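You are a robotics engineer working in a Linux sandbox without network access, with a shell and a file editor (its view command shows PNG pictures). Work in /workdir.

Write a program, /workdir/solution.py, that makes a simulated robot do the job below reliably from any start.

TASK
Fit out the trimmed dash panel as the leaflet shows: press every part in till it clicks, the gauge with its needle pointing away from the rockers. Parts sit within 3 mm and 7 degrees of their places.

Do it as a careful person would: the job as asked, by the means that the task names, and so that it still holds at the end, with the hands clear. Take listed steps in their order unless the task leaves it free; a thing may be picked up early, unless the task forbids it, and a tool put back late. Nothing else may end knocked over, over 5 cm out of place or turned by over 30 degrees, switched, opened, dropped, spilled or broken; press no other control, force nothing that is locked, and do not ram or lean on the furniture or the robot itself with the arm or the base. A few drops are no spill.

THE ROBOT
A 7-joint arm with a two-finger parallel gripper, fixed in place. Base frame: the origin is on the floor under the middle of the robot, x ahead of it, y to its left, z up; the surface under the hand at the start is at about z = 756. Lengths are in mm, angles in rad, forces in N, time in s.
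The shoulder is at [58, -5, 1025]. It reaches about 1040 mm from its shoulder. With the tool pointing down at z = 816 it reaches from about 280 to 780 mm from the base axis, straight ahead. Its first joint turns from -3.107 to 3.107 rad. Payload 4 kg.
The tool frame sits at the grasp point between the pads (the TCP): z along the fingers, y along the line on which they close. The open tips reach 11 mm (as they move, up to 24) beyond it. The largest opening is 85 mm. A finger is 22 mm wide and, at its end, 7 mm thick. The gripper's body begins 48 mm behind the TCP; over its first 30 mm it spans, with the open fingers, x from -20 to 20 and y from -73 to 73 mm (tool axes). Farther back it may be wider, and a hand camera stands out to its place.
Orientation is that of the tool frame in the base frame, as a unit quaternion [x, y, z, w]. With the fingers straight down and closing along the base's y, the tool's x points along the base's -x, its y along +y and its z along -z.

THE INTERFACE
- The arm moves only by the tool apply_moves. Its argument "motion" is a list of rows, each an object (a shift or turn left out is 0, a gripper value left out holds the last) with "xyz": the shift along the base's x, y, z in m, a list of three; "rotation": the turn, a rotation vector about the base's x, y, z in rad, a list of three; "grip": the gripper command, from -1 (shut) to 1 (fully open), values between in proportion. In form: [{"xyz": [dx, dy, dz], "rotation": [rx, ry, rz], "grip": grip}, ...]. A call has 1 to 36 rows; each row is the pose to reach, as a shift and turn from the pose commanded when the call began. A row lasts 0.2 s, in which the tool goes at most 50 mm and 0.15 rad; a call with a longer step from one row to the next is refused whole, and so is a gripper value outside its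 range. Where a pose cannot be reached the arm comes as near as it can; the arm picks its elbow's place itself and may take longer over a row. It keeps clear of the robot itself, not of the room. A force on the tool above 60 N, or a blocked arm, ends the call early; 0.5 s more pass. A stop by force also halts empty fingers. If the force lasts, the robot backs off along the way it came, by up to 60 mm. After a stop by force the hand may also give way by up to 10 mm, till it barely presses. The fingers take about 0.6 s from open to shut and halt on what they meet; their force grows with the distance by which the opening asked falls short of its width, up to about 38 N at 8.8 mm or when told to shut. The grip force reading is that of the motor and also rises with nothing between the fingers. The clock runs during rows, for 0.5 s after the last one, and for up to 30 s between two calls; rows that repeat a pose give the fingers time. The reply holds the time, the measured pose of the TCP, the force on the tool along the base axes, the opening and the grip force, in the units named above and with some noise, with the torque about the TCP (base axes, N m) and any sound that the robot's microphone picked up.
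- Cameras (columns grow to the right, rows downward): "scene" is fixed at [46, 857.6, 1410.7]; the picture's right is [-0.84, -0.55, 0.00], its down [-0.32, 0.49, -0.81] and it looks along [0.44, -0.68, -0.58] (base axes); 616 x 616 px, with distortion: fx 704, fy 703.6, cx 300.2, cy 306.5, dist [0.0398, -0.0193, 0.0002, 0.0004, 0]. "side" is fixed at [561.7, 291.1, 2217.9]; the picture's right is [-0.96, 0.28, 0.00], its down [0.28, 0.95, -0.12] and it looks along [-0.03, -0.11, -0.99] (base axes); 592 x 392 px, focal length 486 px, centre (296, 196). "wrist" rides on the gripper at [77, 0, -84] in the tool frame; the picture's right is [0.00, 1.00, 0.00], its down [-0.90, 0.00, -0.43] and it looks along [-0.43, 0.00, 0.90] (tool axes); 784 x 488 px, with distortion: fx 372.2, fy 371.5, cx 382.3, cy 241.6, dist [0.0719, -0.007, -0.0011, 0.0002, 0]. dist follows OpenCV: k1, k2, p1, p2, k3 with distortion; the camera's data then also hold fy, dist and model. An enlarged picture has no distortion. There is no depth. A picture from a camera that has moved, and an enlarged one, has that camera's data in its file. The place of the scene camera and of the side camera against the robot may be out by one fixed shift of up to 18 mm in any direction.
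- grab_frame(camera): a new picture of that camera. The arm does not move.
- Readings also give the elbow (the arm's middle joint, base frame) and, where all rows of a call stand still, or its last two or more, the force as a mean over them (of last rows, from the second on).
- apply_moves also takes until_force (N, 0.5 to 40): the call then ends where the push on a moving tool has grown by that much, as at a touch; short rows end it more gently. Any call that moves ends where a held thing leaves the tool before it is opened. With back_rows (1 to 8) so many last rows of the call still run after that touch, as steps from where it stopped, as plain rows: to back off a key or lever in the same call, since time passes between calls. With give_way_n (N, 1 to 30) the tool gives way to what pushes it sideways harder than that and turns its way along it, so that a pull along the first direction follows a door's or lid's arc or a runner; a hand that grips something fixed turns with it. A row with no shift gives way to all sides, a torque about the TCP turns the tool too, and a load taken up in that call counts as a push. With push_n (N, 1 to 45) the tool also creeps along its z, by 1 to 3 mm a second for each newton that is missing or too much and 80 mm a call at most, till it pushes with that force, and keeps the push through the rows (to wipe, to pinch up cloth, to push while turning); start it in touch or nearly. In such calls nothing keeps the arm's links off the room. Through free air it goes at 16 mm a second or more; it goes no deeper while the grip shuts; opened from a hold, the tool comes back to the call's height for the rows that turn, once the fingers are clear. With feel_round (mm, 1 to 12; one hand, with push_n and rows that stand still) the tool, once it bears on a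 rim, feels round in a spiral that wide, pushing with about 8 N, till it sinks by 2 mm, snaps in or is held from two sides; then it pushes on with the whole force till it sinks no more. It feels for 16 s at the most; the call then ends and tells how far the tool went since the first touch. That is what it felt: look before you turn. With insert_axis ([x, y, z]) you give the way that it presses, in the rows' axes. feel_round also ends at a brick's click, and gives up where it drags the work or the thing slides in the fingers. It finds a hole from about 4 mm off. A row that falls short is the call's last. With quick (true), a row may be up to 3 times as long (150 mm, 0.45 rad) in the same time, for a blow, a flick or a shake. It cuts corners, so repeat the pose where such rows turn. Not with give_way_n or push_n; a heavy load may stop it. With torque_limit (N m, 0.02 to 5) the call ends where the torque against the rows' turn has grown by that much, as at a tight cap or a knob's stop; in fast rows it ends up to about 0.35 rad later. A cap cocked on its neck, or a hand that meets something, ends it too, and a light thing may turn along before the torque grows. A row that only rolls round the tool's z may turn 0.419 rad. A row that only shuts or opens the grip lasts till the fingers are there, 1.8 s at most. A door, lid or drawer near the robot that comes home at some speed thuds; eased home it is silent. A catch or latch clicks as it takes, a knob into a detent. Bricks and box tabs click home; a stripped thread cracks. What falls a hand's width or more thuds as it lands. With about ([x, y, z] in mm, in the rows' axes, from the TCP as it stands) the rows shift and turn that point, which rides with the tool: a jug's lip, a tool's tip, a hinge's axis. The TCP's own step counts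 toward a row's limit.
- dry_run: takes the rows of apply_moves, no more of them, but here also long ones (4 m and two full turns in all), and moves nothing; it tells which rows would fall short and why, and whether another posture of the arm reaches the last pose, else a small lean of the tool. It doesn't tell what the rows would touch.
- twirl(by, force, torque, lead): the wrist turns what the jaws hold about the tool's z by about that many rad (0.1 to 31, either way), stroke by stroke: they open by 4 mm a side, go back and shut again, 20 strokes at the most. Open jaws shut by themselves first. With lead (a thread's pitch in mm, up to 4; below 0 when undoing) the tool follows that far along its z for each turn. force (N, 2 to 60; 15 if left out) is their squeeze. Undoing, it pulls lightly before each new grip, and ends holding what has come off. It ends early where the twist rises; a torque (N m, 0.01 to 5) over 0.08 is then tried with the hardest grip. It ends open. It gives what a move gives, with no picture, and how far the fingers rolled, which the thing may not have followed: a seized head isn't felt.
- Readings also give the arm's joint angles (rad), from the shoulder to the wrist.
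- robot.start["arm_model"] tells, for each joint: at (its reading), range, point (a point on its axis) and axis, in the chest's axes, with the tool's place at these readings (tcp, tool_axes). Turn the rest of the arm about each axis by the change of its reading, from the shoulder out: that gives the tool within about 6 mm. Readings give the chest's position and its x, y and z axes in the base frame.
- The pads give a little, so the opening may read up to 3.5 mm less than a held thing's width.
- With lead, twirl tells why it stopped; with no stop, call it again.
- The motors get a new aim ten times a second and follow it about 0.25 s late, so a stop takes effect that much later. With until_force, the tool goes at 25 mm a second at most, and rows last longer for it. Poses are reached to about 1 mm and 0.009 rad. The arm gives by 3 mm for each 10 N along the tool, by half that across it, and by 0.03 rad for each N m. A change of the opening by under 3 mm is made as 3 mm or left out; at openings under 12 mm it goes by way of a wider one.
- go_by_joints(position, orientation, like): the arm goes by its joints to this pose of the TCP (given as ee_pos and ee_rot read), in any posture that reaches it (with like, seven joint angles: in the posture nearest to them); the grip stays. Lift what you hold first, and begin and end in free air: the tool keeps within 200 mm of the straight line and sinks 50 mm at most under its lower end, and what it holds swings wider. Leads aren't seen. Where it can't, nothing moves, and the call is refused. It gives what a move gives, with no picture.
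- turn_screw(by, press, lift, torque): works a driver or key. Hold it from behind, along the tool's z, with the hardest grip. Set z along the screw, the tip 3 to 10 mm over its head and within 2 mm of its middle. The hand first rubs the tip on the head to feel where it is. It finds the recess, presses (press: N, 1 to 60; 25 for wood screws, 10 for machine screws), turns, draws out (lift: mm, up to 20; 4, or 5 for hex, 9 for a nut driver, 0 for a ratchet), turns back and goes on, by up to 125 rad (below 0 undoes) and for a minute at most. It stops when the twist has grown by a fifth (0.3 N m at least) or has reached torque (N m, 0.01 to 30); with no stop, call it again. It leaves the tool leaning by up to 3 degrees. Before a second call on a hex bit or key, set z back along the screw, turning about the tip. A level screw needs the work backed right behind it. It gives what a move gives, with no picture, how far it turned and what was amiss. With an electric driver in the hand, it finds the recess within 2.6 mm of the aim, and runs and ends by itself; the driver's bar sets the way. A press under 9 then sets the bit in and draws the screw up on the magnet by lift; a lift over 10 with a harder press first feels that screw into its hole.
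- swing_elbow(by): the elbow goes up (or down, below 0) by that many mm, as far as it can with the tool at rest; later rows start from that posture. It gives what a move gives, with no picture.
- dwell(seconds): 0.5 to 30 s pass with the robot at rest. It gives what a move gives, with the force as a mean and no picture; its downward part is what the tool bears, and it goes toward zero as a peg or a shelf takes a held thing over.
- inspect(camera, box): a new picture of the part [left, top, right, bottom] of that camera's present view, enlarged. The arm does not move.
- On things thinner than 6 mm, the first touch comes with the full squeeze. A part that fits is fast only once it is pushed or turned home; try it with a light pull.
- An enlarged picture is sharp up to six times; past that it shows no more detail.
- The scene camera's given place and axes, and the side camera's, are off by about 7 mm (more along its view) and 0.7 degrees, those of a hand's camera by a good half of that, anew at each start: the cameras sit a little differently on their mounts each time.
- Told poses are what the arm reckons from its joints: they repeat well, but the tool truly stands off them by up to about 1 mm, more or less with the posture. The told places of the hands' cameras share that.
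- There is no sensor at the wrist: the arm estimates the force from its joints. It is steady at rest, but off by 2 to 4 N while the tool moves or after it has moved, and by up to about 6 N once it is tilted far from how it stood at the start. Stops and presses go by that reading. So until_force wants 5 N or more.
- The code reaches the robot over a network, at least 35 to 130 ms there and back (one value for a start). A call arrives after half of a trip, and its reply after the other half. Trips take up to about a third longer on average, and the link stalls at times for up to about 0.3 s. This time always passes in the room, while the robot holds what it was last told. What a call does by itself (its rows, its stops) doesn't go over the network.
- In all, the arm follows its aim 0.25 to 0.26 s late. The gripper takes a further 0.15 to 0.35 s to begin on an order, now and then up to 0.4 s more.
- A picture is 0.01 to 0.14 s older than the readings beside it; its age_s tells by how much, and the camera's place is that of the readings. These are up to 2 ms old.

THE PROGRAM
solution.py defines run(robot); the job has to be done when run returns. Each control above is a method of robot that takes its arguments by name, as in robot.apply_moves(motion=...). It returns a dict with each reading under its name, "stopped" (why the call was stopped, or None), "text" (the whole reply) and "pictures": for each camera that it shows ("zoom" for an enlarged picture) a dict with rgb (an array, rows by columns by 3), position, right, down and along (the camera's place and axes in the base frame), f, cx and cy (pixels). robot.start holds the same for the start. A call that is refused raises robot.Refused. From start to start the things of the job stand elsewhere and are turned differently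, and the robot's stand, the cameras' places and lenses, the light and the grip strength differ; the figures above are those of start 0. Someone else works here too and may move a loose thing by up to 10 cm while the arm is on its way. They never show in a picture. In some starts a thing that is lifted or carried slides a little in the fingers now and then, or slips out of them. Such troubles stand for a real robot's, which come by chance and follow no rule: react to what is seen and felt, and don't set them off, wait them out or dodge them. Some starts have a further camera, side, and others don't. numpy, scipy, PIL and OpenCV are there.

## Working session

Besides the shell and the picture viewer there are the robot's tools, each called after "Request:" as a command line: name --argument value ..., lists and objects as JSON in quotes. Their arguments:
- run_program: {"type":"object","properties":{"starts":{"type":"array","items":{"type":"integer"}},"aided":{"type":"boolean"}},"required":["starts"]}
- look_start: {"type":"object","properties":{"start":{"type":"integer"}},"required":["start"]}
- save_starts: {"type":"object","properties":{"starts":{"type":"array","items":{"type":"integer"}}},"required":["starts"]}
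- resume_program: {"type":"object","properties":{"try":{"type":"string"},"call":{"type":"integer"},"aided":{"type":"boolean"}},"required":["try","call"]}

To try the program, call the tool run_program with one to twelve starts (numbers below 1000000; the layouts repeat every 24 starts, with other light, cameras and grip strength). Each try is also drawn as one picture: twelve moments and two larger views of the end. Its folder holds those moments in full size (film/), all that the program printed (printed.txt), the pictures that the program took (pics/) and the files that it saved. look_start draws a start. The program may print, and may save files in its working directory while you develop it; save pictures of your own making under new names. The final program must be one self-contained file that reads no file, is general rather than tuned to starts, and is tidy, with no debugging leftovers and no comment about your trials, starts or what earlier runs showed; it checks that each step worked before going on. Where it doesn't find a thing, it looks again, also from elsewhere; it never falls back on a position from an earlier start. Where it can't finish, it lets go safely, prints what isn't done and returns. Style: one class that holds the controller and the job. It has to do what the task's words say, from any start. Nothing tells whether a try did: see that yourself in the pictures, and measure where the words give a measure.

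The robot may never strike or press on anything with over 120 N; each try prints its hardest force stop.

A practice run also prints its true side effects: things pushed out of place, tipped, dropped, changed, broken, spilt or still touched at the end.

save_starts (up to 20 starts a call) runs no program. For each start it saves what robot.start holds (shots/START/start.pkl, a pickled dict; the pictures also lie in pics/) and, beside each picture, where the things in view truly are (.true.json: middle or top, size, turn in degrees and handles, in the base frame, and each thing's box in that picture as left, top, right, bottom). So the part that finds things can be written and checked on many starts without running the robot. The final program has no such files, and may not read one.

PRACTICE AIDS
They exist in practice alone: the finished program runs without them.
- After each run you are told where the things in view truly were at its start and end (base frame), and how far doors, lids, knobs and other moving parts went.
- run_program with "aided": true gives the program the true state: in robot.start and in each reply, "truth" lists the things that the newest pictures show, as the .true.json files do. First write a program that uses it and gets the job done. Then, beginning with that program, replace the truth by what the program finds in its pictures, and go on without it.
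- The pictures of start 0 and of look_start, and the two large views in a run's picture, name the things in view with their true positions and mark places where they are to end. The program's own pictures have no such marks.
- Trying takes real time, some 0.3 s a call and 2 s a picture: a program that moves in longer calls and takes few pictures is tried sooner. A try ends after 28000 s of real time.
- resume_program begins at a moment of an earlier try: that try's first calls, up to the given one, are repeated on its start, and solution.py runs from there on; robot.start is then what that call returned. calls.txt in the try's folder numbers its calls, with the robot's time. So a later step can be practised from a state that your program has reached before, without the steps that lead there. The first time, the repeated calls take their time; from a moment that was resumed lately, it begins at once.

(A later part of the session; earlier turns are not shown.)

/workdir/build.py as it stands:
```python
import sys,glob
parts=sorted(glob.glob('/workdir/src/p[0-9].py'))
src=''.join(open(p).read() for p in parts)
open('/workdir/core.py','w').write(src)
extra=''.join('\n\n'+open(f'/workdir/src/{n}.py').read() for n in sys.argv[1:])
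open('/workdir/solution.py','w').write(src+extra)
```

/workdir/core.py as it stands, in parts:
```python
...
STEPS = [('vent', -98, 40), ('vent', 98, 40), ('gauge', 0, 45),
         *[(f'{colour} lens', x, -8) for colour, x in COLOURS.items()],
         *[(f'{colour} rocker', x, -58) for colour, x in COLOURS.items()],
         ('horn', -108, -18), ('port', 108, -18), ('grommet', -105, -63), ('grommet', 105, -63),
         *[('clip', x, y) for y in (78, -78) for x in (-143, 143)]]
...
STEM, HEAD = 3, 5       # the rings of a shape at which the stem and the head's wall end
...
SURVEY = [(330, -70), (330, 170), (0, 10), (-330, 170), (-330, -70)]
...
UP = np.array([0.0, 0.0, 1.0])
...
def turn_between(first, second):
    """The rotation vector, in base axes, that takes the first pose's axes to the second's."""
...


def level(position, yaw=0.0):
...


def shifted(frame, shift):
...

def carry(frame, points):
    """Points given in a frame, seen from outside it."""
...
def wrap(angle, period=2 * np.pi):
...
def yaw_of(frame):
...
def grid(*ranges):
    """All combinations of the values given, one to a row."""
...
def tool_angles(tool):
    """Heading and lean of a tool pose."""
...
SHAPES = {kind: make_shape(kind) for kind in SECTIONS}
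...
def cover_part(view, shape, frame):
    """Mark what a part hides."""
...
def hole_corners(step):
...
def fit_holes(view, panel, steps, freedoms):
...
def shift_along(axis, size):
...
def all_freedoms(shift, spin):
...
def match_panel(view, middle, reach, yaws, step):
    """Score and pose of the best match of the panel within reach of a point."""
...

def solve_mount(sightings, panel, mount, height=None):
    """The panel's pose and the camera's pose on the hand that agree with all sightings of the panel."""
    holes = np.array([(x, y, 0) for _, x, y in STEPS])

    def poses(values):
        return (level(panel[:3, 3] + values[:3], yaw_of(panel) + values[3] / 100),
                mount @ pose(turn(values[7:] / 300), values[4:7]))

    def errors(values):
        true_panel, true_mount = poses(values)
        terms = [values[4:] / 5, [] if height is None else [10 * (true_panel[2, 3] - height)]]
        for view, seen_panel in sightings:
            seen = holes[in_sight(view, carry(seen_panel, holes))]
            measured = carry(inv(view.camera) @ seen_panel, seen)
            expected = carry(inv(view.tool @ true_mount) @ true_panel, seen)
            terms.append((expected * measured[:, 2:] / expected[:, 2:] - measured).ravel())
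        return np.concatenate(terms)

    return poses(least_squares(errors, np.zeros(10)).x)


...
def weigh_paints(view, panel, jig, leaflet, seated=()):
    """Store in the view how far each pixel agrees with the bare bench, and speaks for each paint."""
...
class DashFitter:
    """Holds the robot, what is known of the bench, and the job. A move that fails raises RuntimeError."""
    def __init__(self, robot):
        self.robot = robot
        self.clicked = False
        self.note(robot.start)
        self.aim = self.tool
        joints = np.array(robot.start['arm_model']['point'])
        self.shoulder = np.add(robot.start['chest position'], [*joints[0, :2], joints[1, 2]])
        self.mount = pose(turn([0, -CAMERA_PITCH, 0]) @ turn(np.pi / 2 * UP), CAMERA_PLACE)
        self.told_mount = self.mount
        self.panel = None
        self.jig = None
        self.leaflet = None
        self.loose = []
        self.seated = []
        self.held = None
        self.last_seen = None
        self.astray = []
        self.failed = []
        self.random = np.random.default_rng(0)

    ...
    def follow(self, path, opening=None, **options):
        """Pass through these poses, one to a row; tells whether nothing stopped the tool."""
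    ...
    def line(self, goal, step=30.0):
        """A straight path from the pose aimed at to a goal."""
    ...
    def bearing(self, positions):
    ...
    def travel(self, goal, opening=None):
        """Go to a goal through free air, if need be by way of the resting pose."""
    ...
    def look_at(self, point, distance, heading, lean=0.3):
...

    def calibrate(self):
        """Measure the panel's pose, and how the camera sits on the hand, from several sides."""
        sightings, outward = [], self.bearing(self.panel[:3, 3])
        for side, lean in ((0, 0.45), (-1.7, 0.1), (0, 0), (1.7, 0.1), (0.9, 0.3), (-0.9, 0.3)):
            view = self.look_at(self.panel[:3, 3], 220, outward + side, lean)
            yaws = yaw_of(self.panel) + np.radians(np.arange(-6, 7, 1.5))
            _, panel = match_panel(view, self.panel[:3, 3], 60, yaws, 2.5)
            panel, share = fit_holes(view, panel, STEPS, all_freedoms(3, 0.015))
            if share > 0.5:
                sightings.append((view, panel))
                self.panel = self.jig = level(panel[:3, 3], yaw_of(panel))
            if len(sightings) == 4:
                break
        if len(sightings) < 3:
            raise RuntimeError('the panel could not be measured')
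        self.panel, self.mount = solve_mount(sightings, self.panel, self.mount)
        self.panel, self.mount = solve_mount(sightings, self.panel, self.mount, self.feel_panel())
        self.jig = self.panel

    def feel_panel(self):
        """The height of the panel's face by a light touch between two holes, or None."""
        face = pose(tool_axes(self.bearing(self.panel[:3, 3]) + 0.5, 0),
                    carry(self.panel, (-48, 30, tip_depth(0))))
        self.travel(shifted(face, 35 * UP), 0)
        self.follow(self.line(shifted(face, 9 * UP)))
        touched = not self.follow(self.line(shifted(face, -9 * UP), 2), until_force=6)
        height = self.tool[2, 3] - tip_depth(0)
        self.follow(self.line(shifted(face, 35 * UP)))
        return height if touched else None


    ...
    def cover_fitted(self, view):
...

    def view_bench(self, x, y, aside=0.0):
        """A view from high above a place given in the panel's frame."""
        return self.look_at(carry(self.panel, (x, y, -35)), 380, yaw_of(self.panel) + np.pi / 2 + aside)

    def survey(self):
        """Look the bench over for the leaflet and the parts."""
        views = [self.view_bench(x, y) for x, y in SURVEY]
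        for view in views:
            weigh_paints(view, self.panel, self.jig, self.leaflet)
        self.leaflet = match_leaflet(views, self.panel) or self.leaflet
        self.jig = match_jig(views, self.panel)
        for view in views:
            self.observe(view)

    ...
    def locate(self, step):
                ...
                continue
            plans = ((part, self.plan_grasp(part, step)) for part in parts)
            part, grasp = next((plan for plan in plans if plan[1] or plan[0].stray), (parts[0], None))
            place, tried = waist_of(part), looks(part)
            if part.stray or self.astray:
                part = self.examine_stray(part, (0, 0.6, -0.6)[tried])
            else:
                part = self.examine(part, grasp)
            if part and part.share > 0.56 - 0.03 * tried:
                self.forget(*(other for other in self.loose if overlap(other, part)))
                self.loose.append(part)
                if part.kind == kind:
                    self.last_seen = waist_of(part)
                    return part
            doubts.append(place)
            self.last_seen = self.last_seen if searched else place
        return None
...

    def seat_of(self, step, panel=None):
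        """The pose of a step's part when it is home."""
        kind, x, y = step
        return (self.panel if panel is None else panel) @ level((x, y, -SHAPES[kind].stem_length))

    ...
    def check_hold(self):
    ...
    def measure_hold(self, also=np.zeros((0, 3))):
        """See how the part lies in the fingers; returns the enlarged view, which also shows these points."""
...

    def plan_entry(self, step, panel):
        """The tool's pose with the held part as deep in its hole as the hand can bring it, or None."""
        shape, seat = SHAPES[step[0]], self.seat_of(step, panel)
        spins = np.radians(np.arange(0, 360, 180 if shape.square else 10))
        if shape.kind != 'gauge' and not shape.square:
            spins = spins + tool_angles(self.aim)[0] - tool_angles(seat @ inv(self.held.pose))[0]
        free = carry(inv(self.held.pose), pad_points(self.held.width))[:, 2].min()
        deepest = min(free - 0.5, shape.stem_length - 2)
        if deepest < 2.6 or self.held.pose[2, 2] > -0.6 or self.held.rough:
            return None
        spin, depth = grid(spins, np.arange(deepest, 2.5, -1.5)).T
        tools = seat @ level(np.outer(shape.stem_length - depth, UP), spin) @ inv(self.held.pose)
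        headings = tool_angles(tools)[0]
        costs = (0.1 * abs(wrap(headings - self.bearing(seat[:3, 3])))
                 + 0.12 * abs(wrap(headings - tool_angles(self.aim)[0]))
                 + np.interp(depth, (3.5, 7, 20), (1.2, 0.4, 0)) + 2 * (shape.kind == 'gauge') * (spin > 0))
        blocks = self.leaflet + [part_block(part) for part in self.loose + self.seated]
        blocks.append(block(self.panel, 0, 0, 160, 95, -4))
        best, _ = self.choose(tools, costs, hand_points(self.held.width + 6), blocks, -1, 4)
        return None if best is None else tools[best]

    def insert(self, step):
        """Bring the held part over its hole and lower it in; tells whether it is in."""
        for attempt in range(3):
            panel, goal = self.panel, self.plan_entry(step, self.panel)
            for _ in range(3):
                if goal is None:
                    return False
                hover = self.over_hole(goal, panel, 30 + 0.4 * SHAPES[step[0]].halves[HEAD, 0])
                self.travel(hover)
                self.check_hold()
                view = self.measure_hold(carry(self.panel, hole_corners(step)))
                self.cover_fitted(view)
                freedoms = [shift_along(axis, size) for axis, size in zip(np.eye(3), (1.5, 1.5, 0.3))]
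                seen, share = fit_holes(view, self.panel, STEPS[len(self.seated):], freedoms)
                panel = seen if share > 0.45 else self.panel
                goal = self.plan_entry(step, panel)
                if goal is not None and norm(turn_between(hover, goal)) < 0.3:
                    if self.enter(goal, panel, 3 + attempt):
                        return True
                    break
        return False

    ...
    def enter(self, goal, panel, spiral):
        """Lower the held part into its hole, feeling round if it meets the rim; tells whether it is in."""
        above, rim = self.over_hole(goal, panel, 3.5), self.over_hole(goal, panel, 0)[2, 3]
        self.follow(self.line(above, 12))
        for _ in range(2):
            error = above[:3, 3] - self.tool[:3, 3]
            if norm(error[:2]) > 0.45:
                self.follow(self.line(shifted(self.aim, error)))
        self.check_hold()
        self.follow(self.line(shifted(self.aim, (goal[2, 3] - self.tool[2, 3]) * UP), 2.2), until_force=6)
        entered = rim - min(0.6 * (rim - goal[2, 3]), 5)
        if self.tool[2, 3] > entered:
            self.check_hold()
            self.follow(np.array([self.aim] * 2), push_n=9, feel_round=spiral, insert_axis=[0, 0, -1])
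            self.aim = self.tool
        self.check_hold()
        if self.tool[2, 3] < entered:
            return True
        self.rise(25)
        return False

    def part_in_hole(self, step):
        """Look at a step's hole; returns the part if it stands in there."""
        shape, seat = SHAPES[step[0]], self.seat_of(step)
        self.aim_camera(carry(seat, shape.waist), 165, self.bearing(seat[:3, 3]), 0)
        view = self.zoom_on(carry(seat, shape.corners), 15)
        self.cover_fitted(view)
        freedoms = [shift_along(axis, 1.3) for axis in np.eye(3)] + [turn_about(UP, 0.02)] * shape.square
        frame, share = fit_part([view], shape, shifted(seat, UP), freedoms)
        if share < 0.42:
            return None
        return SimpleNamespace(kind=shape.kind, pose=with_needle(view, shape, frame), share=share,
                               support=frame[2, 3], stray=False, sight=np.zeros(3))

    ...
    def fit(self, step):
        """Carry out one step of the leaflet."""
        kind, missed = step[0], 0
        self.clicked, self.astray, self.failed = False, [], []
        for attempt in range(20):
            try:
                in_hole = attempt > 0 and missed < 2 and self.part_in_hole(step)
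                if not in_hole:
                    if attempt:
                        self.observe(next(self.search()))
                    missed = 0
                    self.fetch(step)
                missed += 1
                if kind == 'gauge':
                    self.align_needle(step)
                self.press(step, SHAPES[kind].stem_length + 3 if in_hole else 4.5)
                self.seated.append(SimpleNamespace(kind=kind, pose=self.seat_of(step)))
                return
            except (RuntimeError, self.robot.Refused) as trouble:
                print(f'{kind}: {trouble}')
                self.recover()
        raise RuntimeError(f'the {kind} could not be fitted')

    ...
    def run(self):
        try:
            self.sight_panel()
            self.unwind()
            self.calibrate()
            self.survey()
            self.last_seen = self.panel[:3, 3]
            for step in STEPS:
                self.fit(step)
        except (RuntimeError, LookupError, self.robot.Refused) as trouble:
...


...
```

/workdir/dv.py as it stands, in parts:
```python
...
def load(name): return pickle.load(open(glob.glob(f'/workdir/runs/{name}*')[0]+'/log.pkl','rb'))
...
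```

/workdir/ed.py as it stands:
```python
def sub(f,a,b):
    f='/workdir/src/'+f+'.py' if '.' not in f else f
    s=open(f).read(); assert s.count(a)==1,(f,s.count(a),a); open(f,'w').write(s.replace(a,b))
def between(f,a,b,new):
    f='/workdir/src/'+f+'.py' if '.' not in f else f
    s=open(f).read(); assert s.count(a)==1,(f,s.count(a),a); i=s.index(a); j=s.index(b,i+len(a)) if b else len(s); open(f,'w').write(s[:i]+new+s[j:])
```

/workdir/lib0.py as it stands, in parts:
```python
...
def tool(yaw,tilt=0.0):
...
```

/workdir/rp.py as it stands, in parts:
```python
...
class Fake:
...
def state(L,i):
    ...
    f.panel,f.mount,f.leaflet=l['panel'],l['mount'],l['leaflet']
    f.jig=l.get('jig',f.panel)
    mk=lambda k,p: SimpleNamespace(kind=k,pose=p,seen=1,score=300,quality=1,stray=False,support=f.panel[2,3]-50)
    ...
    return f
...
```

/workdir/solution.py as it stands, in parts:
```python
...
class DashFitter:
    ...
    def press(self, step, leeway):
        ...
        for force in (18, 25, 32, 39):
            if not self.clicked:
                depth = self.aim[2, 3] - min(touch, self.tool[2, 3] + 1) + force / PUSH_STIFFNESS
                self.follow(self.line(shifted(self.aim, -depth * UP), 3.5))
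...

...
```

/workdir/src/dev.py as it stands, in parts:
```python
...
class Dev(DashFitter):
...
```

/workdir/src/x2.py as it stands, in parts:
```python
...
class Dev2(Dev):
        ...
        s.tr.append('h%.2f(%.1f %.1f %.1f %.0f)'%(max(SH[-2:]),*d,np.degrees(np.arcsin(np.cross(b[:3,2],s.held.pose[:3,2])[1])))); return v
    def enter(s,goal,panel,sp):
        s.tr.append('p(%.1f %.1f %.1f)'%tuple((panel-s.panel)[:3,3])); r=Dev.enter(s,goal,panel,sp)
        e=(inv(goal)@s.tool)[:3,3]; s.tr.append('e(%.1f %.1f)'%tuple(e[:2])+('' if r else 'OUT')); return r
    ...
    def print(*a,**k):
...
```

```bash
cd /workdir && cat > s1.py <<'EOF'
from rp import *
import glob
from multiprocessing import Pool
def one(run):
    L=load(run); cal=[v for v in L['views'] if 'calibrate' in v['tag']]; sur=[v for v in L['views'] if 'survey' in v['tag']]
    if not sur: return
    # true panel from the seated vents
    T=None
    for v in L['views']:
        if len(v['seated'])>=2 and v['truth']:
            vs=[np.array(t['centre']) for t in v['truth'] if 'vent' in t['name']]
            if len(vs)==2:
                a,b=sorted(vs,key=lambda c:carry(inv(L['panel']),c)[0]); T=level((a+b)/2,np.arctan2(*(b-a)[1::-1]))@level((0,-40,0)); break
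    if T is None: return
    f=DashFitter(Fake(L)); P,M=sur[0]['panel'],sur[0]['mount']
    def sight(v,s):
        w=V(v); w.tool=v['tool']; w.camera=v['tool']@M
        p,sh=fit_holes(w,P,STEPS,all_freedoms(*s)); return (w,p),sh
    c=[s for s,sh in (sight(v,(3,.015)) for v in cal) if sh>.5]; ss=[sight(v,(4,.015)) for v in sur]; s=[s for s,sh in ss if sh>.5]
    P2,M2=solve_mount(c+s,P,M,P[2,3])
    e=lambda p:'%5.1f %5.1f %5.2f'%(*(p-T)[:2,3],np.degrees(wrap(yaw_of(p)-yaw_of(T))))
    return '%-14s lean %.2f old %s m %5.1f %5.1f %5.1f| new %s m %5.1f %5.1f %5.1f n%d'%(run,tool_angles(cal[0]['tool'])[1],e(P),*M[:3,3],e(P2),*M2[:3,3],len(s))
runs=[r.split('/')[1] for r in sorted(glob.glob('runs/01[89]*/log.pkl')+glob.glob('runs/02*/log.pkl'))]
with Pool(2) as p:
    for r in p.imap(one,runs):
        if r: print(r,flush=True)
EOF
python s1.py
```

```text
018_start12    lean 0.40 old  -0.1  -0.7 -0.72 m  85.2   5.1 -90.9| new  -0.1  -0.6  0.02 m  85.0   3.3 -91.4 n5
018_start14    lean 0.40 old  -0.1  -0.4  0.13 m  75.6   1.8 -86.0| new  -0.2  -0.4  0.17 m  75.4   1.9 -85.7 n5
018_start15    lean 0.39 old  -0.6  -1.1 -0.20 m  74.8   3.8 -80.8| new  -0.6  -1.1  0.03 m  74.6   3.9 -80.6 n5
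018_start16    lean 0.40 old  -0.9  -1.0  0.25 m  74.1   0.6 -71.5| new  -0.8  -1.0  0.01 m  74.2   0.8 -71.5 n5
018_start17    lean 0.40 old  -1.0  -0.5  0.36 m  77.4   3.7 -91.8| new  -1.0  -0.5  0.22 m  77.5   3.9 -91.8 n5
018_start18    lean 0.40 old  -0.9  -1.0  0.45 m  77.7  -5.2 -94.8| new  -0.9  -1.0  0.03 m  78.0  -4.8 -94.7 n4
019_start14    lean 0.40 old  -0.2  -1.4  0.00 m  75.6   1.9 -86.0| new  -0.1  -1.4  0.18 m  75.6   1.7 -85.8 n5
019_start15    lean 0.40 old  -0.5  -1.2 -0.14 m  75.0   3.6 -80.7| new  -0.5  -1.2  0.01 m  74.5   4.1 -80.5 n5
019_start17    lean 0.40 old  -0.6  -0.4  0.21 m  77.6   3.8 -91.8| new  -0.7  -0.3  0.05 m  77.5   4.2 -92.0 n5
019_start18    lean 0.40 old  -0.9  -1.1  0.51 m  77.7  -5.2 -95.2| new  -0.9  -1.1  0.02 m  77.9  -4.9 -95.0 n4
019_start19    lean 0.40 old  -0.0  -0.6 -1.10 m  76.5   0.5 -86.3| new  -0.0  -0.7  0.01 m  75.9  -1.6 -87.1 n5
019_start20    lean 0.30 old   0.2  -0.0  0.32 m  75.0  -0.4 -84.3| new   0.1   0.0  0.24 m  75.5  -0.3 -84.6 n5
020_start20    lean 0.30 old   0.2   0.0  0.37 m  74.9  -0.5 -84.4| new   0.2   0.0  0.26 m  75.4  -0.4 -84.7 n5
020_start21    lean 0.20 old  -0.3  -1.1 -0.33 m  77.8   1.3 -86.6| new  -0.3  -1.0 -0.25 m  77.6   1.4 -86.4 n5
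020_start22    lean 0.40 old   1.0  -0.2 -0.03 m  75.1   3.1 -82.0| new   1.0  -0.3  0.13 m  75.3   3.0 -82.7 n5
020_start23    lean 0.30 old  -0.5  -0.7 -0.22 m  75.9   4.6 -88.0| new  -0.5  -0.7 -0.21 m  75.6   4.9 -88.1 n5
021_start19    lean 0.40 old  -0.5  -0.2 -1.20 m  76.5   0.4 -86.1| new  -0.5  -0.2  0.01 m  75.7  -1.8 -87.0 n5
021_start20    lean 0.30 old   0.2  -0.0  0.19 m  74.9  -0.4 -84.3| new   0.1   0.0  0.25 m  75.4  -0.4 -84.8 n5
021_start26    lean 0.40 old  -0.5  -0.8 -0.28 m  74.7   0.3 -85.0| new  -0.5  -0.8 -0.18 m  74.5   0.3 -84.7 n5
021_start28    lean 0.39 old  -0.8  -1.1 -0.19 m  76.5  -1.7 -84.6| new  -0.8  -1.1  0.01 m  76.4  -1.6 -84.7 n5
021_start29    lean 0.10 old  -0.5  -0.4  0.72 m  68.5   2.6 -76.5| new  -0.4  -0.4  0.19 m  68.6   3.2 -76.7 n5
022_start30    lean 0.30 old  -0.8  -0.0 -0.39 m  85.9   3.7 -91.3| new  -0.8  -0.0 -0.13 m  86.0   3.5 -91.1 n5
022_start31    lean 0.40 old  -1.2   0.5 -0.35 m  76.1   2.7 -86.1| new  -1.2   0.5  0.13 m  76.2   2.5 -85.7 n5
022_start32    lean 0.40 old  -0.4  -1.3 -0.20 m  75.1   1.0 -85.8| new  -0.5  -1.3  0.12 m  74.7  -1.4 -86.2 n5
022_start33    lean 0.40 old  -1.1   0.5 -0.00 m  74.7  -0.2 -79.9| new  -1.1   0.5  0.08 m  75.4  -0.3 -79.2 n5
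022_start34    lean 0.40 old  -0.6  -0.4 -0.15 m  73.3   3.1 -85.2| new  -0.6  -0.4  0.20 m  72.9   3.0 -85.1 n5
022_start35    lean 0.40 old  -0.7  -0.5  0.24 m  79.0  -2.7 -85.6| new  -0.7  -0.4  0.23 m  79.1  -2.5 -85.5 n5
024_start4818  lean 0.40 old  -0.7  -1.1 -1.80 m  77.8  -2.6 -82.6| new  -0.9  -1.1  0.02 m  78.6  -3.9 -83.0 n5
```

```bash
cd /workdir && cat > /tmp/e.py <<'EOF'
import sys; sys.path.insert(0,'/workdir')
from ed import *
between('p5','    def calibrate(self):','    def feel_panel(self):','''    def circle_panel(self):
        """Close views of the panel from several sides, each with the pose that the panel has in it."""
        sightings, outward = [], self.bearing(self.panel[:3, 3])
        for side, lean in ((0, 0.45), (-1.7, 0.1), (0, 0), (1.7, 0.1), (0.9, 0.3), (-0.9, 0.3)):
            view = self.look_at(self.panel[:3, 3], 220, outward + side, lean)
            yaws = yaw_of(self.panel) + np.radians(np.arange(-6, 7, 1.5))
            _, panel = match_panel(view, self.panel[:3, 3], 60, yaws, 2.5)
            panel, share = fit_holes(view, panel, STEPS, all_freedoms(3, 0.015))
            if share > 0.5:
                sightings.append((view, panel))
                self.panel = self.jig = level(panel[:3, 3], yaw_of(panel))
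            if len(sightings) == 4:
                break
        if len(sightings) < 3:
            raise RuntimeError('the panel could not be measured')
        return sightings

    def view_bench(self, x, y, aside=0.0):
        """A view from high above a place given in the panel's frame."""
        return self.look_at(carry(self.panel, (x, y, -35)), 380, yaw_of(self.panel) + np.pi / 2 + aside)

    def calibrate(self):
        """Measure the panel's pose and how the camera sits on the hand; returns views of the whole bench.

        Only views from far apart tell a turn of the panel from a roll of the camera.
        """
        sightings = self.circle_panel()
        self.panel, self.mount = solve_mount(sightings, self.panel, self.mount)
        height = self.feel_panel()
        self.panel, self.mount = solve_mount(sightings, self.panel, self.mount, height)
        views = [self.view_bench(x, y) for x, y in SURVEY]
        for view in views:
            panel, share = fit_holes(view, self.panel, STEPS, all_freedoms(4, 0.015))
            if share > 0.5:
                sightings.append((view, panel))
        self.panel, self.mount = solve_mount(sightings, self.panel, self.mount, height)
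        self.jig = self.panel
        for view in views:
            view.camera = view.tool @ self.mount
        return views

''')
between('p6','    def view_bench(self, x, y, aside=0.0):','        for view in views:\n            weigh_paints(view, self.panel, self.jig, self.leaflet)','''    def survey(self, views):
        """Find the leaflet, the jig and the parts in views of the whole bench."""
''')
sub('p6','''            self.calibrate()
            self.survey()
''','''            self.survey(self.calibrate())
''')
sub('p5','''        self.panel = None
        self.jig = None
''','''        self.panel = None
        self.nearby_panel = None    # the panel as seen from just above the hole in hand
        self.jig = None
''')
sub('p6','''    def seat_of(self, step, panel=None):''','''    def seat_of(self, step):''')
sub('p6','''        return (self.panel if panel is None else panel) @ level(''','''        return self.nearby_panel @ level(''')
sub('p6','''    def plan_entry(self, step, panel):''','''    def plan_entry(self, step):''')
sub('p6','''SHAPES[step[0]], self.seat_of(step, panel)''','''SHAPES[step[0]], self.seat_of(step)''')
between('p6','    def insert(self, step):','''        self.follow(self.line(above, 12))''','''    def sight_hole(self, step):
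        """Measure the held part and the open holes in one view."""
        view = self.measure_hold(carry(self.panel, hole_corners(step)))
        self.cover_fitted(view)
        self.nearby_panel = self.panel
        for doubt in (1.5, 4):
            freedoms = [shift_along(axis, size) for axis, size in zip(np.eye(3), (doubt, doubt, 0.3))]
            seen, share = fit_holes(view, self.panel, STEPS[len(self.seated):], freedoms)
            if share > 0.45:
                self.nearby_panel = seen
                return

    def insert(self, step):
        """Bring the held part over its hole and lower it in; tells whether it is in."""
        for attempt in range(3):
            goal = self.plan_entry(step)
            for _ in range(3):
                if goal is None:
                    return False
                hover = self.over_hole(goal, 30 + 0.4 * SHAPES[step[0]].halves[HEAD, 0])
                self.travel(hover)
                self.check_hold()
                self.sight_hole(step)
                goal = self.plan_entry(step)
                if goal is not None and norm(turn_between(hover, goal)) < 0.3:
                    if self.enter(goal, 3 + attempt):
                        return True
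                    break
        return False

    def over_hole(self, goal, gap):
        """A tool pose moved up till the held part's foot is this far over the panel."""
        return shifted(goal, (self.nearby_panel[2, 3] + gap - (goal @ self.held.pose)[2, 3]) * UP)

    def enter(self, goal, spiral):
        """Lower the held part into its hole, feeling round if it meets the rim; tells whether it is in."""
        above, rim = self.over_hole(goal, 3.5), self.over_hole(goal, 0)[2, 3]
''')
sub('p6','''        self.clicked, self.astray, self.failed = False, [], []
''','''        self.clicked, self.astray, self.failed, self.nearby_panel = False, [], [], self.panel
''')
sub('p6','part.share > 0.56 - 0.03 * tried','part.share > 0.55 - 0.05 * tried')
sub('x2','''    def enter(s,goal,panel,sp):
        s.tr.append('p(%.1f %.1f %.1f)'%tuple((panel-s.panel)[:3,3])); r=Dev.enter(s,goal,panel,sp)''','''    def enter(s,goal,sp):
        s.tr.append('p(%.1f %.1f %.1f)'%tuple((s.nearby_panel-s.panel)[:3,3])); r=Dev.enter(s,goal,sp)''')
sub('rp.py',"    f.jig=l.get('jig',f.panel)","    f.jig=l.get('jig',f.panel); f.nearby_panel=f.panel")
EOF
python /tmp/e.py && python build.py dev x2 && cat > s2.py <<'EOF'
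from rp import *
import glob
from multiprocessing import Pool
def one(run):
    L=load(run); out=[]
    for i,v in enumerate(L['views']):
        if v['tag'][:3]==['zoom_on','measure_hold','insert'] and (len(v['seated'])>=15):
            f=state(L,i); w=V(v); w.tool=v['tool']; w.opening=v['opening']
            cover_part(w,SHAPES[f.held.kind],w.tool@f.held.pose); f.cover_fitted(w); r=[]
            for off in ((0,0,0),(4,-4,0),(-4,4,0)):
                P=shifted(f.panel,np.array(off)); rr=[]
                for d in (1.5,4):
                    s,sh=fit_holes(w,P,STEPS[len(f.seated):],[shift_along(a,z) for a,z in zip(np.eye(3),(d,d,.3))]); rr.append((sh,(s-f.panel)[:2,3]))
                r.append(rr)
            out.append((run,v['call'],r))
    return out
runs=[r.split('/')[1] for r in sorted(glob.glob('runs/020*/log.pkl')+glob.glob('runs/02[24]*/log.pkl'))]
with Pool(2) as p: R=sum(p.map(one,runs),[])
n=0; bad=0; none=0; sh=[]
for run,c,r in R:
    best=max(sum(r,[]),key=lambda x:x[0]); sh.append(best[0])
    for k,rr in enumerate(r):
        pick=next((x for x in rr if x[0]>.45),None); n+=1
        if pick is None: none+=1
        elif norm(pick[1]-best[1])>.7: bad+=1
        if pick is None or norm(pick[1]-best[1])>.7: print(run,c,k,[(round(float(a),2),np.round(b,1).tolist()) for a,b in rr],'best',round(float(best[0]),2),np.round(best[1],1))
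print(n,bad,none,np.round(np.percentile(sh,[0,5,25,50]),2))
EOF
python s2.py | tail -20
```

```text
Traceback (most recent call last):
  File "/workdir/s2.py", line 27, in <module>
    print(n,bad,none,np.round(np.percentile(sh,[0,5,25,50]),2))
                              ~~~~~~~~~~~~~^^^^^^^^^^^^^^^^
IndexError: index -1 is out of bounds for axis 0 with size 0
```

```bash
cd /workdir && sed -i "s/v\['tag'\]\[:3\]==\['zoom_on','measure_hold','insert'\]/'measure_hold' in v['tag'] and L['views'][i-1]['call']<v['call']-1 and carry(inv(v['panel']),v['tool'][:3,3])[:2].__abs__().tolist()<[165,0] and abs(carry(inv(v['panel']),v['tool'][:3,3])[1])<100/" s2.py && python s2.py 2>&1 | tail -14 | cut -c1-200
```

```text
022_start34 740 0 [(0.0, [0.0, 0.0]), (0.0, [0.0, 0.0])] best 0.0 [0. 0.]
022_start34 740 1 [(0.0, [4.0, -4.0]), (0.0, [4.0, -4.0])] best 0.0 [0. 0.]
022_start34 740 2 [(0.0, [-4.0, 4.0]), (0.0, [-4.0, 4.0])] best 0.0 [0. 0.]
022_start35 573 2 [(0.16, [-4.1, 5.2]), (0.17, [-3.9, 5.2])] best 0.96 [ 1.  -0.2]
022_start35 617 2 [(0.17, [-4.9, 3.8]), (0.17, [-5.5, 3.1])] best 0.94 [ 1.  -0.2]
022_start35 642 2 [(0.16, [-4.1, 5.4]), (0.17, [-3.6, 5.8])] best 0.97 [0.9 0. ]
022_start35 755 2 [(0.16, [-4.7, 4.2]), (0.17, [-4.4, 4.3])] best 0.95 [ 1.  -0.2]
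024_start4818 379 0 [(0.19, [0.5, -1.2]), (0.21, [0.6, -1.1])] best 0.95 [-5.2  3.3]
024_start4818 379 1 [(0.21, [7.5, -4.1]), (0.38, [14.0, -11.2])] best 0.95 [-5.2  3.3]
024_start4818 388 0 [(0.18, [0.1, -1.2]), (0.19, [0.3, -0.9])] best 0.95 [-5.6  3.5]
024_start4818 388 1 [(0.2, [6.9, -5.1]), (0.39, [13.4, -10.2])] best 0.95 [-5.6  3.5]
024_start4818 429 1 [(0.2, [1.1, -4.1]), (0.65, [-6.5, -3.2])] best 0.97 [-5.6 -1.5]
024_start4818 448 2 [(0.18, [-3.0, 2.0]), (0.18, [-2.9, 2.2])] best 0.94 [ 3.3 -1.5]
129 3 27 [0.   0.09 0.93 0.95]
```

```bash
cd /workdir && cat > /tmp/e.py <<'EOF'
import sys; sys.path.insert(0,'/workdir')
from ed import *
between('p6','''        self.nearby_panel = self.panel
        for doubt in (1.5, 4):''','    def insert(self, step):','''        self.nearby_panel = find_holes(view, self.panel, STEPS[len(self.seated):])

''')
sub('p2','''def solve_mount(''','''def find_holes(view, panel, steps):
    """The panel's pose shifted till the holes of these steps lie where a close view shows them, if it does."""
    freedoms = [shift_along(axis, size) for axis, size in zip(np.eye(3), (1.5, 1.5, 0.3))]
    for shift in sorted(grid((0, -4, 4), (0, -4, 4), [0]), key=norm):
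        seen, share = fit_holes(view, shifted(panel, shift), steps, freedoms)
        if share > (0.7 if shift.any() else 0.45):
            return seen
    return panel


def solve_mount(''')
between('s2.py','''            for off in ((0,0,0)''','runs=','''            ref=find_holes(w,f.panel,STEPS[len(f.seated):])
            if ref is f.panel: out.append((run,v['call'],None)); continue
            for off in ((4,-4,0),(-4,4,0),(-5,0,0),(0,6,0),(2,2,0)):
                r.append(norm((find_holes(w,shifted(ref,np.array(off)),STEPS[len(f.seated):])-ref)[:2,3]))
            out.append((run,v['call'],np.array(r)))
    return out
''')
between('s2.py','n=0; bad','','''print([(a,b) for a,b,r in R if r is None]); E=np.array([r for a,b,r in R if r is not None]); print(E.shape,(E>.5).sum(0),E[E>.5])
''')
EOF
python /tmp/e.py && python build.py dev x2 && python s2.py 2>&1 | tail -14 | cut -c1-300
```

```text
[('022_start33', 625), ('022_start34', 624), ('022_start34', 740)]
(40, 5) [1 0 0 0 0] [3.08]
```

Request:
run_program --starts '[4818,43]' --aided true

```text
start 4818: the program ran to its end; ended at 563 s after 392 calls; force stops 0; side effects: none; picture: runs/025_start4818/film.png
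truly, at the start (base frame, mm): round air vent middle [588.0, 587.0, 754.0], turned 45.0 degrees; round air vent middle [617.0, 447.0, 754.0], turned 127.0 degrees; round gauge middle [462.0, -327.0, 755.0], turned -80.0 degrees; orange horn button middle [758.0, -105.0, 754.0], turned -31.0 degrees; white accessory port middle [693.0, -92.0, 753.0], turned -79.0 degrees; cable grommet middle [338.0, 197.0, 749.0], turned -165.0 degrees; cable grommet middle [426.0, 359.0, 749.0], turned 45.0 degrees; white push clip middle [503.0, 604.0, 751.0], turned -106.0 degrees; white push clip middle [292.0, 379.0, 751.0], turned -88.0 degrees; white push clip middle [350.0, 304.0, 751.0], turned -13.0 degrees; white push clip middle [413.0, 561.0, 751.0], turned -120.0 degrees; red pilot lens middle [522.0, -130.0, 753.0], turned 57.0 degrees; red rocker middle [652.0, -211.0, 755.0], turned 14.0 degrees; yellow pilot lens middle [432.0, -72.0, 753.0], turned -92.0 degrees; yellow rocker middle [457.0, -233.0, 755.0], turned -61.0 degrees; green pilot lens middle [550.0, -65.0, 753.0], turned 115.0 degrees
truly, at the end (base frame, mm): round air vent middle [535.0, 248.0, 786.0], turned 45.0 degrees; round air vent middle [536.0, 52.0, 786.0], turned 127.0 degrees; round gauge middle [541.0, 150.0, 784.0], turned -87.0 degrees; orange horn button middle [477.0, 258.0, 789.0], turned -32.0 degrees; white accessory port middle [478.0, 42.0, 786.0], turned -77.0 degrees; cable grommet middle [432.0, 255.0, 789.0], turned -170.0 degrees; cable grommet middle [433.0, 45.0, 789.0], turned 23.0 degrees; white push clip middle [417.0, 293.0, 787.0], turned -79.0 degrees; white push clip middle [574.0, 7.0, 787.0], turned -92.0 degrees; white push clip middle [418.0, 7.0, 787.0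], turned -12.0 degrees; white push clip middle [573.0, 293.0, 787.0], turned -121.0 degrees; red pilot lens middle [487.0, 207.0, 789.0], turned 53.0 degrees; red rocker middle [437.0, 207.0, 787.0], turned 91.0 degrees; yellow pilot lens middle [487.0, 169.0, 789.0], turned -52.0 degrees; yellow rocker middle [437.0, 169.0, 787.0], turned -90.0 degrees; green pilot lens middle [488.0, 131.0, 789.0], turned 154.0 degrees
All parts have clicked in.
cpu 28.4 calls 392 t 562.6 feels 2 swings 0

start 43: the program ran to its end; ended at 611 s after 408 calls; force stops 0; side effects: none; picture: runs/025_start43/film.png
truly, at the start (base frame, mm): round air vent middle [109.0, 653.0, 754.0], turned -28.0 degrees; round air vent middle [322.0, 606.0, 754.0], turned -13.0 degrees; round gauge middle [671.0, 145.0, 755.0], turned -76.0 degrees; orange horn button middle [892.0, 37.0, 754.0], turned 103.0 degrees; white accessory port middle [744.0, 241.0, 753.0], turned 117.0 degrees; cable grommet middle [358.0, 242.0, 749.0], turned -155.0 degrees; cable grommet middle [287.0, 689.0, 749.0], turned 48.0 degrees; white push clip middle [137.0, 444.0, 751.0], turned 148.0 degrees; white push clip middle [289.0, 414.0, 751.0], turned 174.0 degrees; white push clip middle [431.0, 231.0, 751.0], turned 84.0 degrees; white push clip middle [202.0, 383.0, 751.0], turned -88.0 degrees; red pilot lens middle [734.0, 71.0, 753.0], turned 134.0 degrees; red rocker middle [533.0, 51.0, 755.0], turned 139.0 degrees; yellow pilot lens middle [844.0, 70.0, 753.0], turned -176.0 degrees; yellow rocker middle [766.0, 157.0, 755.0], turned -29.0 degrees; green pilot lens middle [662.0, 256.0, 753.0], turned -88.0 degrees
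truly, at the end (base frame, mm): round air vent middle [588.0, 309.0, 786.0], turned -28.0 degrees; round air vent middle [450.0, 448.0, 786.0], turned -13.0 degrees; round gauge middle [522.0, 382.0, 784.0], turned -45.0 degrees; orange horn button middle [402.0, 414.0, 789.0], turned 102.0 degrees; white accessory port middle [554.0, 261.0, 786.0], turned 121.0 degrees; cable grommet middle [372.0, 380.0, 789.0], turned -157.0 degrees; cable grommet middle [520.0, 231.0, 789.0], turned 44.0 degrees; white push clip middle [334.0, 396.0, 787.0], turned 109.0 degrees; white push clip middle [537.0, 194.0, 787.0], turned 175.0 degrees; white push clip middle [647.0, 304.0, 787.0], turned 80.0 degrees; white push clip middle [445.0, 506.0, 787.0], turned -88.0 degrees; red pilot lens middle [445.0, 385.0, 789.0], turned 134.0 degrees; red rocker middle [409.0, 349.0, 787.0], turned 135.0 degrees; yellow pilot lens middle [472.0, 358.0, 789.0], turned -177.0 degrees; yellow rocker middle [436.0, 322.0, 787.0], turned -45.0 degrees; green pilot lens middle [498.0, 331.0, 789.0], turned -86.0 degrees
> clip #378 54s S X#390:0.76 snap@19
All parts have clicked in.
cpu 34.9 calls 408 t 610.8 feels 3 swings 0
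```

```bash
cd /workdir && for r in runs/025_*; do echo $r; grep -o " p([^)]*) [F]*" $r/trace.txt | tr -d '\n'; echo; done
```

```text
runs/025_start43
 p(0.3 0.2 -0.1)  p(0.3 0.4 -0.1)  p(0.1 0.8 0.0)  p(-0.1 0.5 -0.0)  p(0.1 0.5 -0.1)  p(0.0 0.7 0.0)  p(0.7 -0.2 -0.1)  p(0.9 0.2 0.0)  p(0.8 -0.2 0.0)  p(0.6 -0.1 0.1)  p(0.7 0.1 0.1)  p(0.8 -0.2 -0.0)  p(0.8 -0.2 -0.0)  p(1.2 -0.1 -0.0)  p(1.0 -0.3 0.0) F p(0.6 -0.2 -0.0) F p(0.2 -0.8 0.0)  p(0.7 -0.6 0.0) F p(-0.9 -0.1 -0.0) 
runs/025_start4818
 p(-0.0 -0.1 0.5)  p(0.3 0.6 0.2)  p(1.4 0.1 0.4)  p(0.6 0.3 0.3)  p(0.6 0.8 0.2)  p(0.6 0.9 0.0)  p(-0.1 1.6 -0.1) F p(0.1 1.4 0.2)  p(0.7 -0.0 0.2)  p(0.7 0.2 0.1)  p(0.4 -0.3 0.1)  p(1.1 0.7 0.0)  p(0.5 0.5 0.1)  p(0.7 0.8 0.1)  p(0.6 1.0 0.0)  p(0.9 0.9 -0.0) F p(-0.5 -0.6 0.0)  p(-0.1 -0.5 0.0)  p(0.2 -0.2 0.0) 
```

```bash
cd /workdir && python - <<'EOF'
from ed import *
sub('p6',"""            if not self.clicked:
                depth =""","""            if not self.clicked and self.reply['contact_force'][2] < 36:
                depth =""")
EOF
python build.py && cp -r src bak/src_026 && cp solution.py bak/final_026.py && python -c "import solution" && awk 'length>120' solution.py | wc -l; md5sum solution.py; grep -n "truth\|open(" solution.py | wc -l
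```

```text
0
6796759aea95d8de04d1e7746afb5c05  solution.py
0
```

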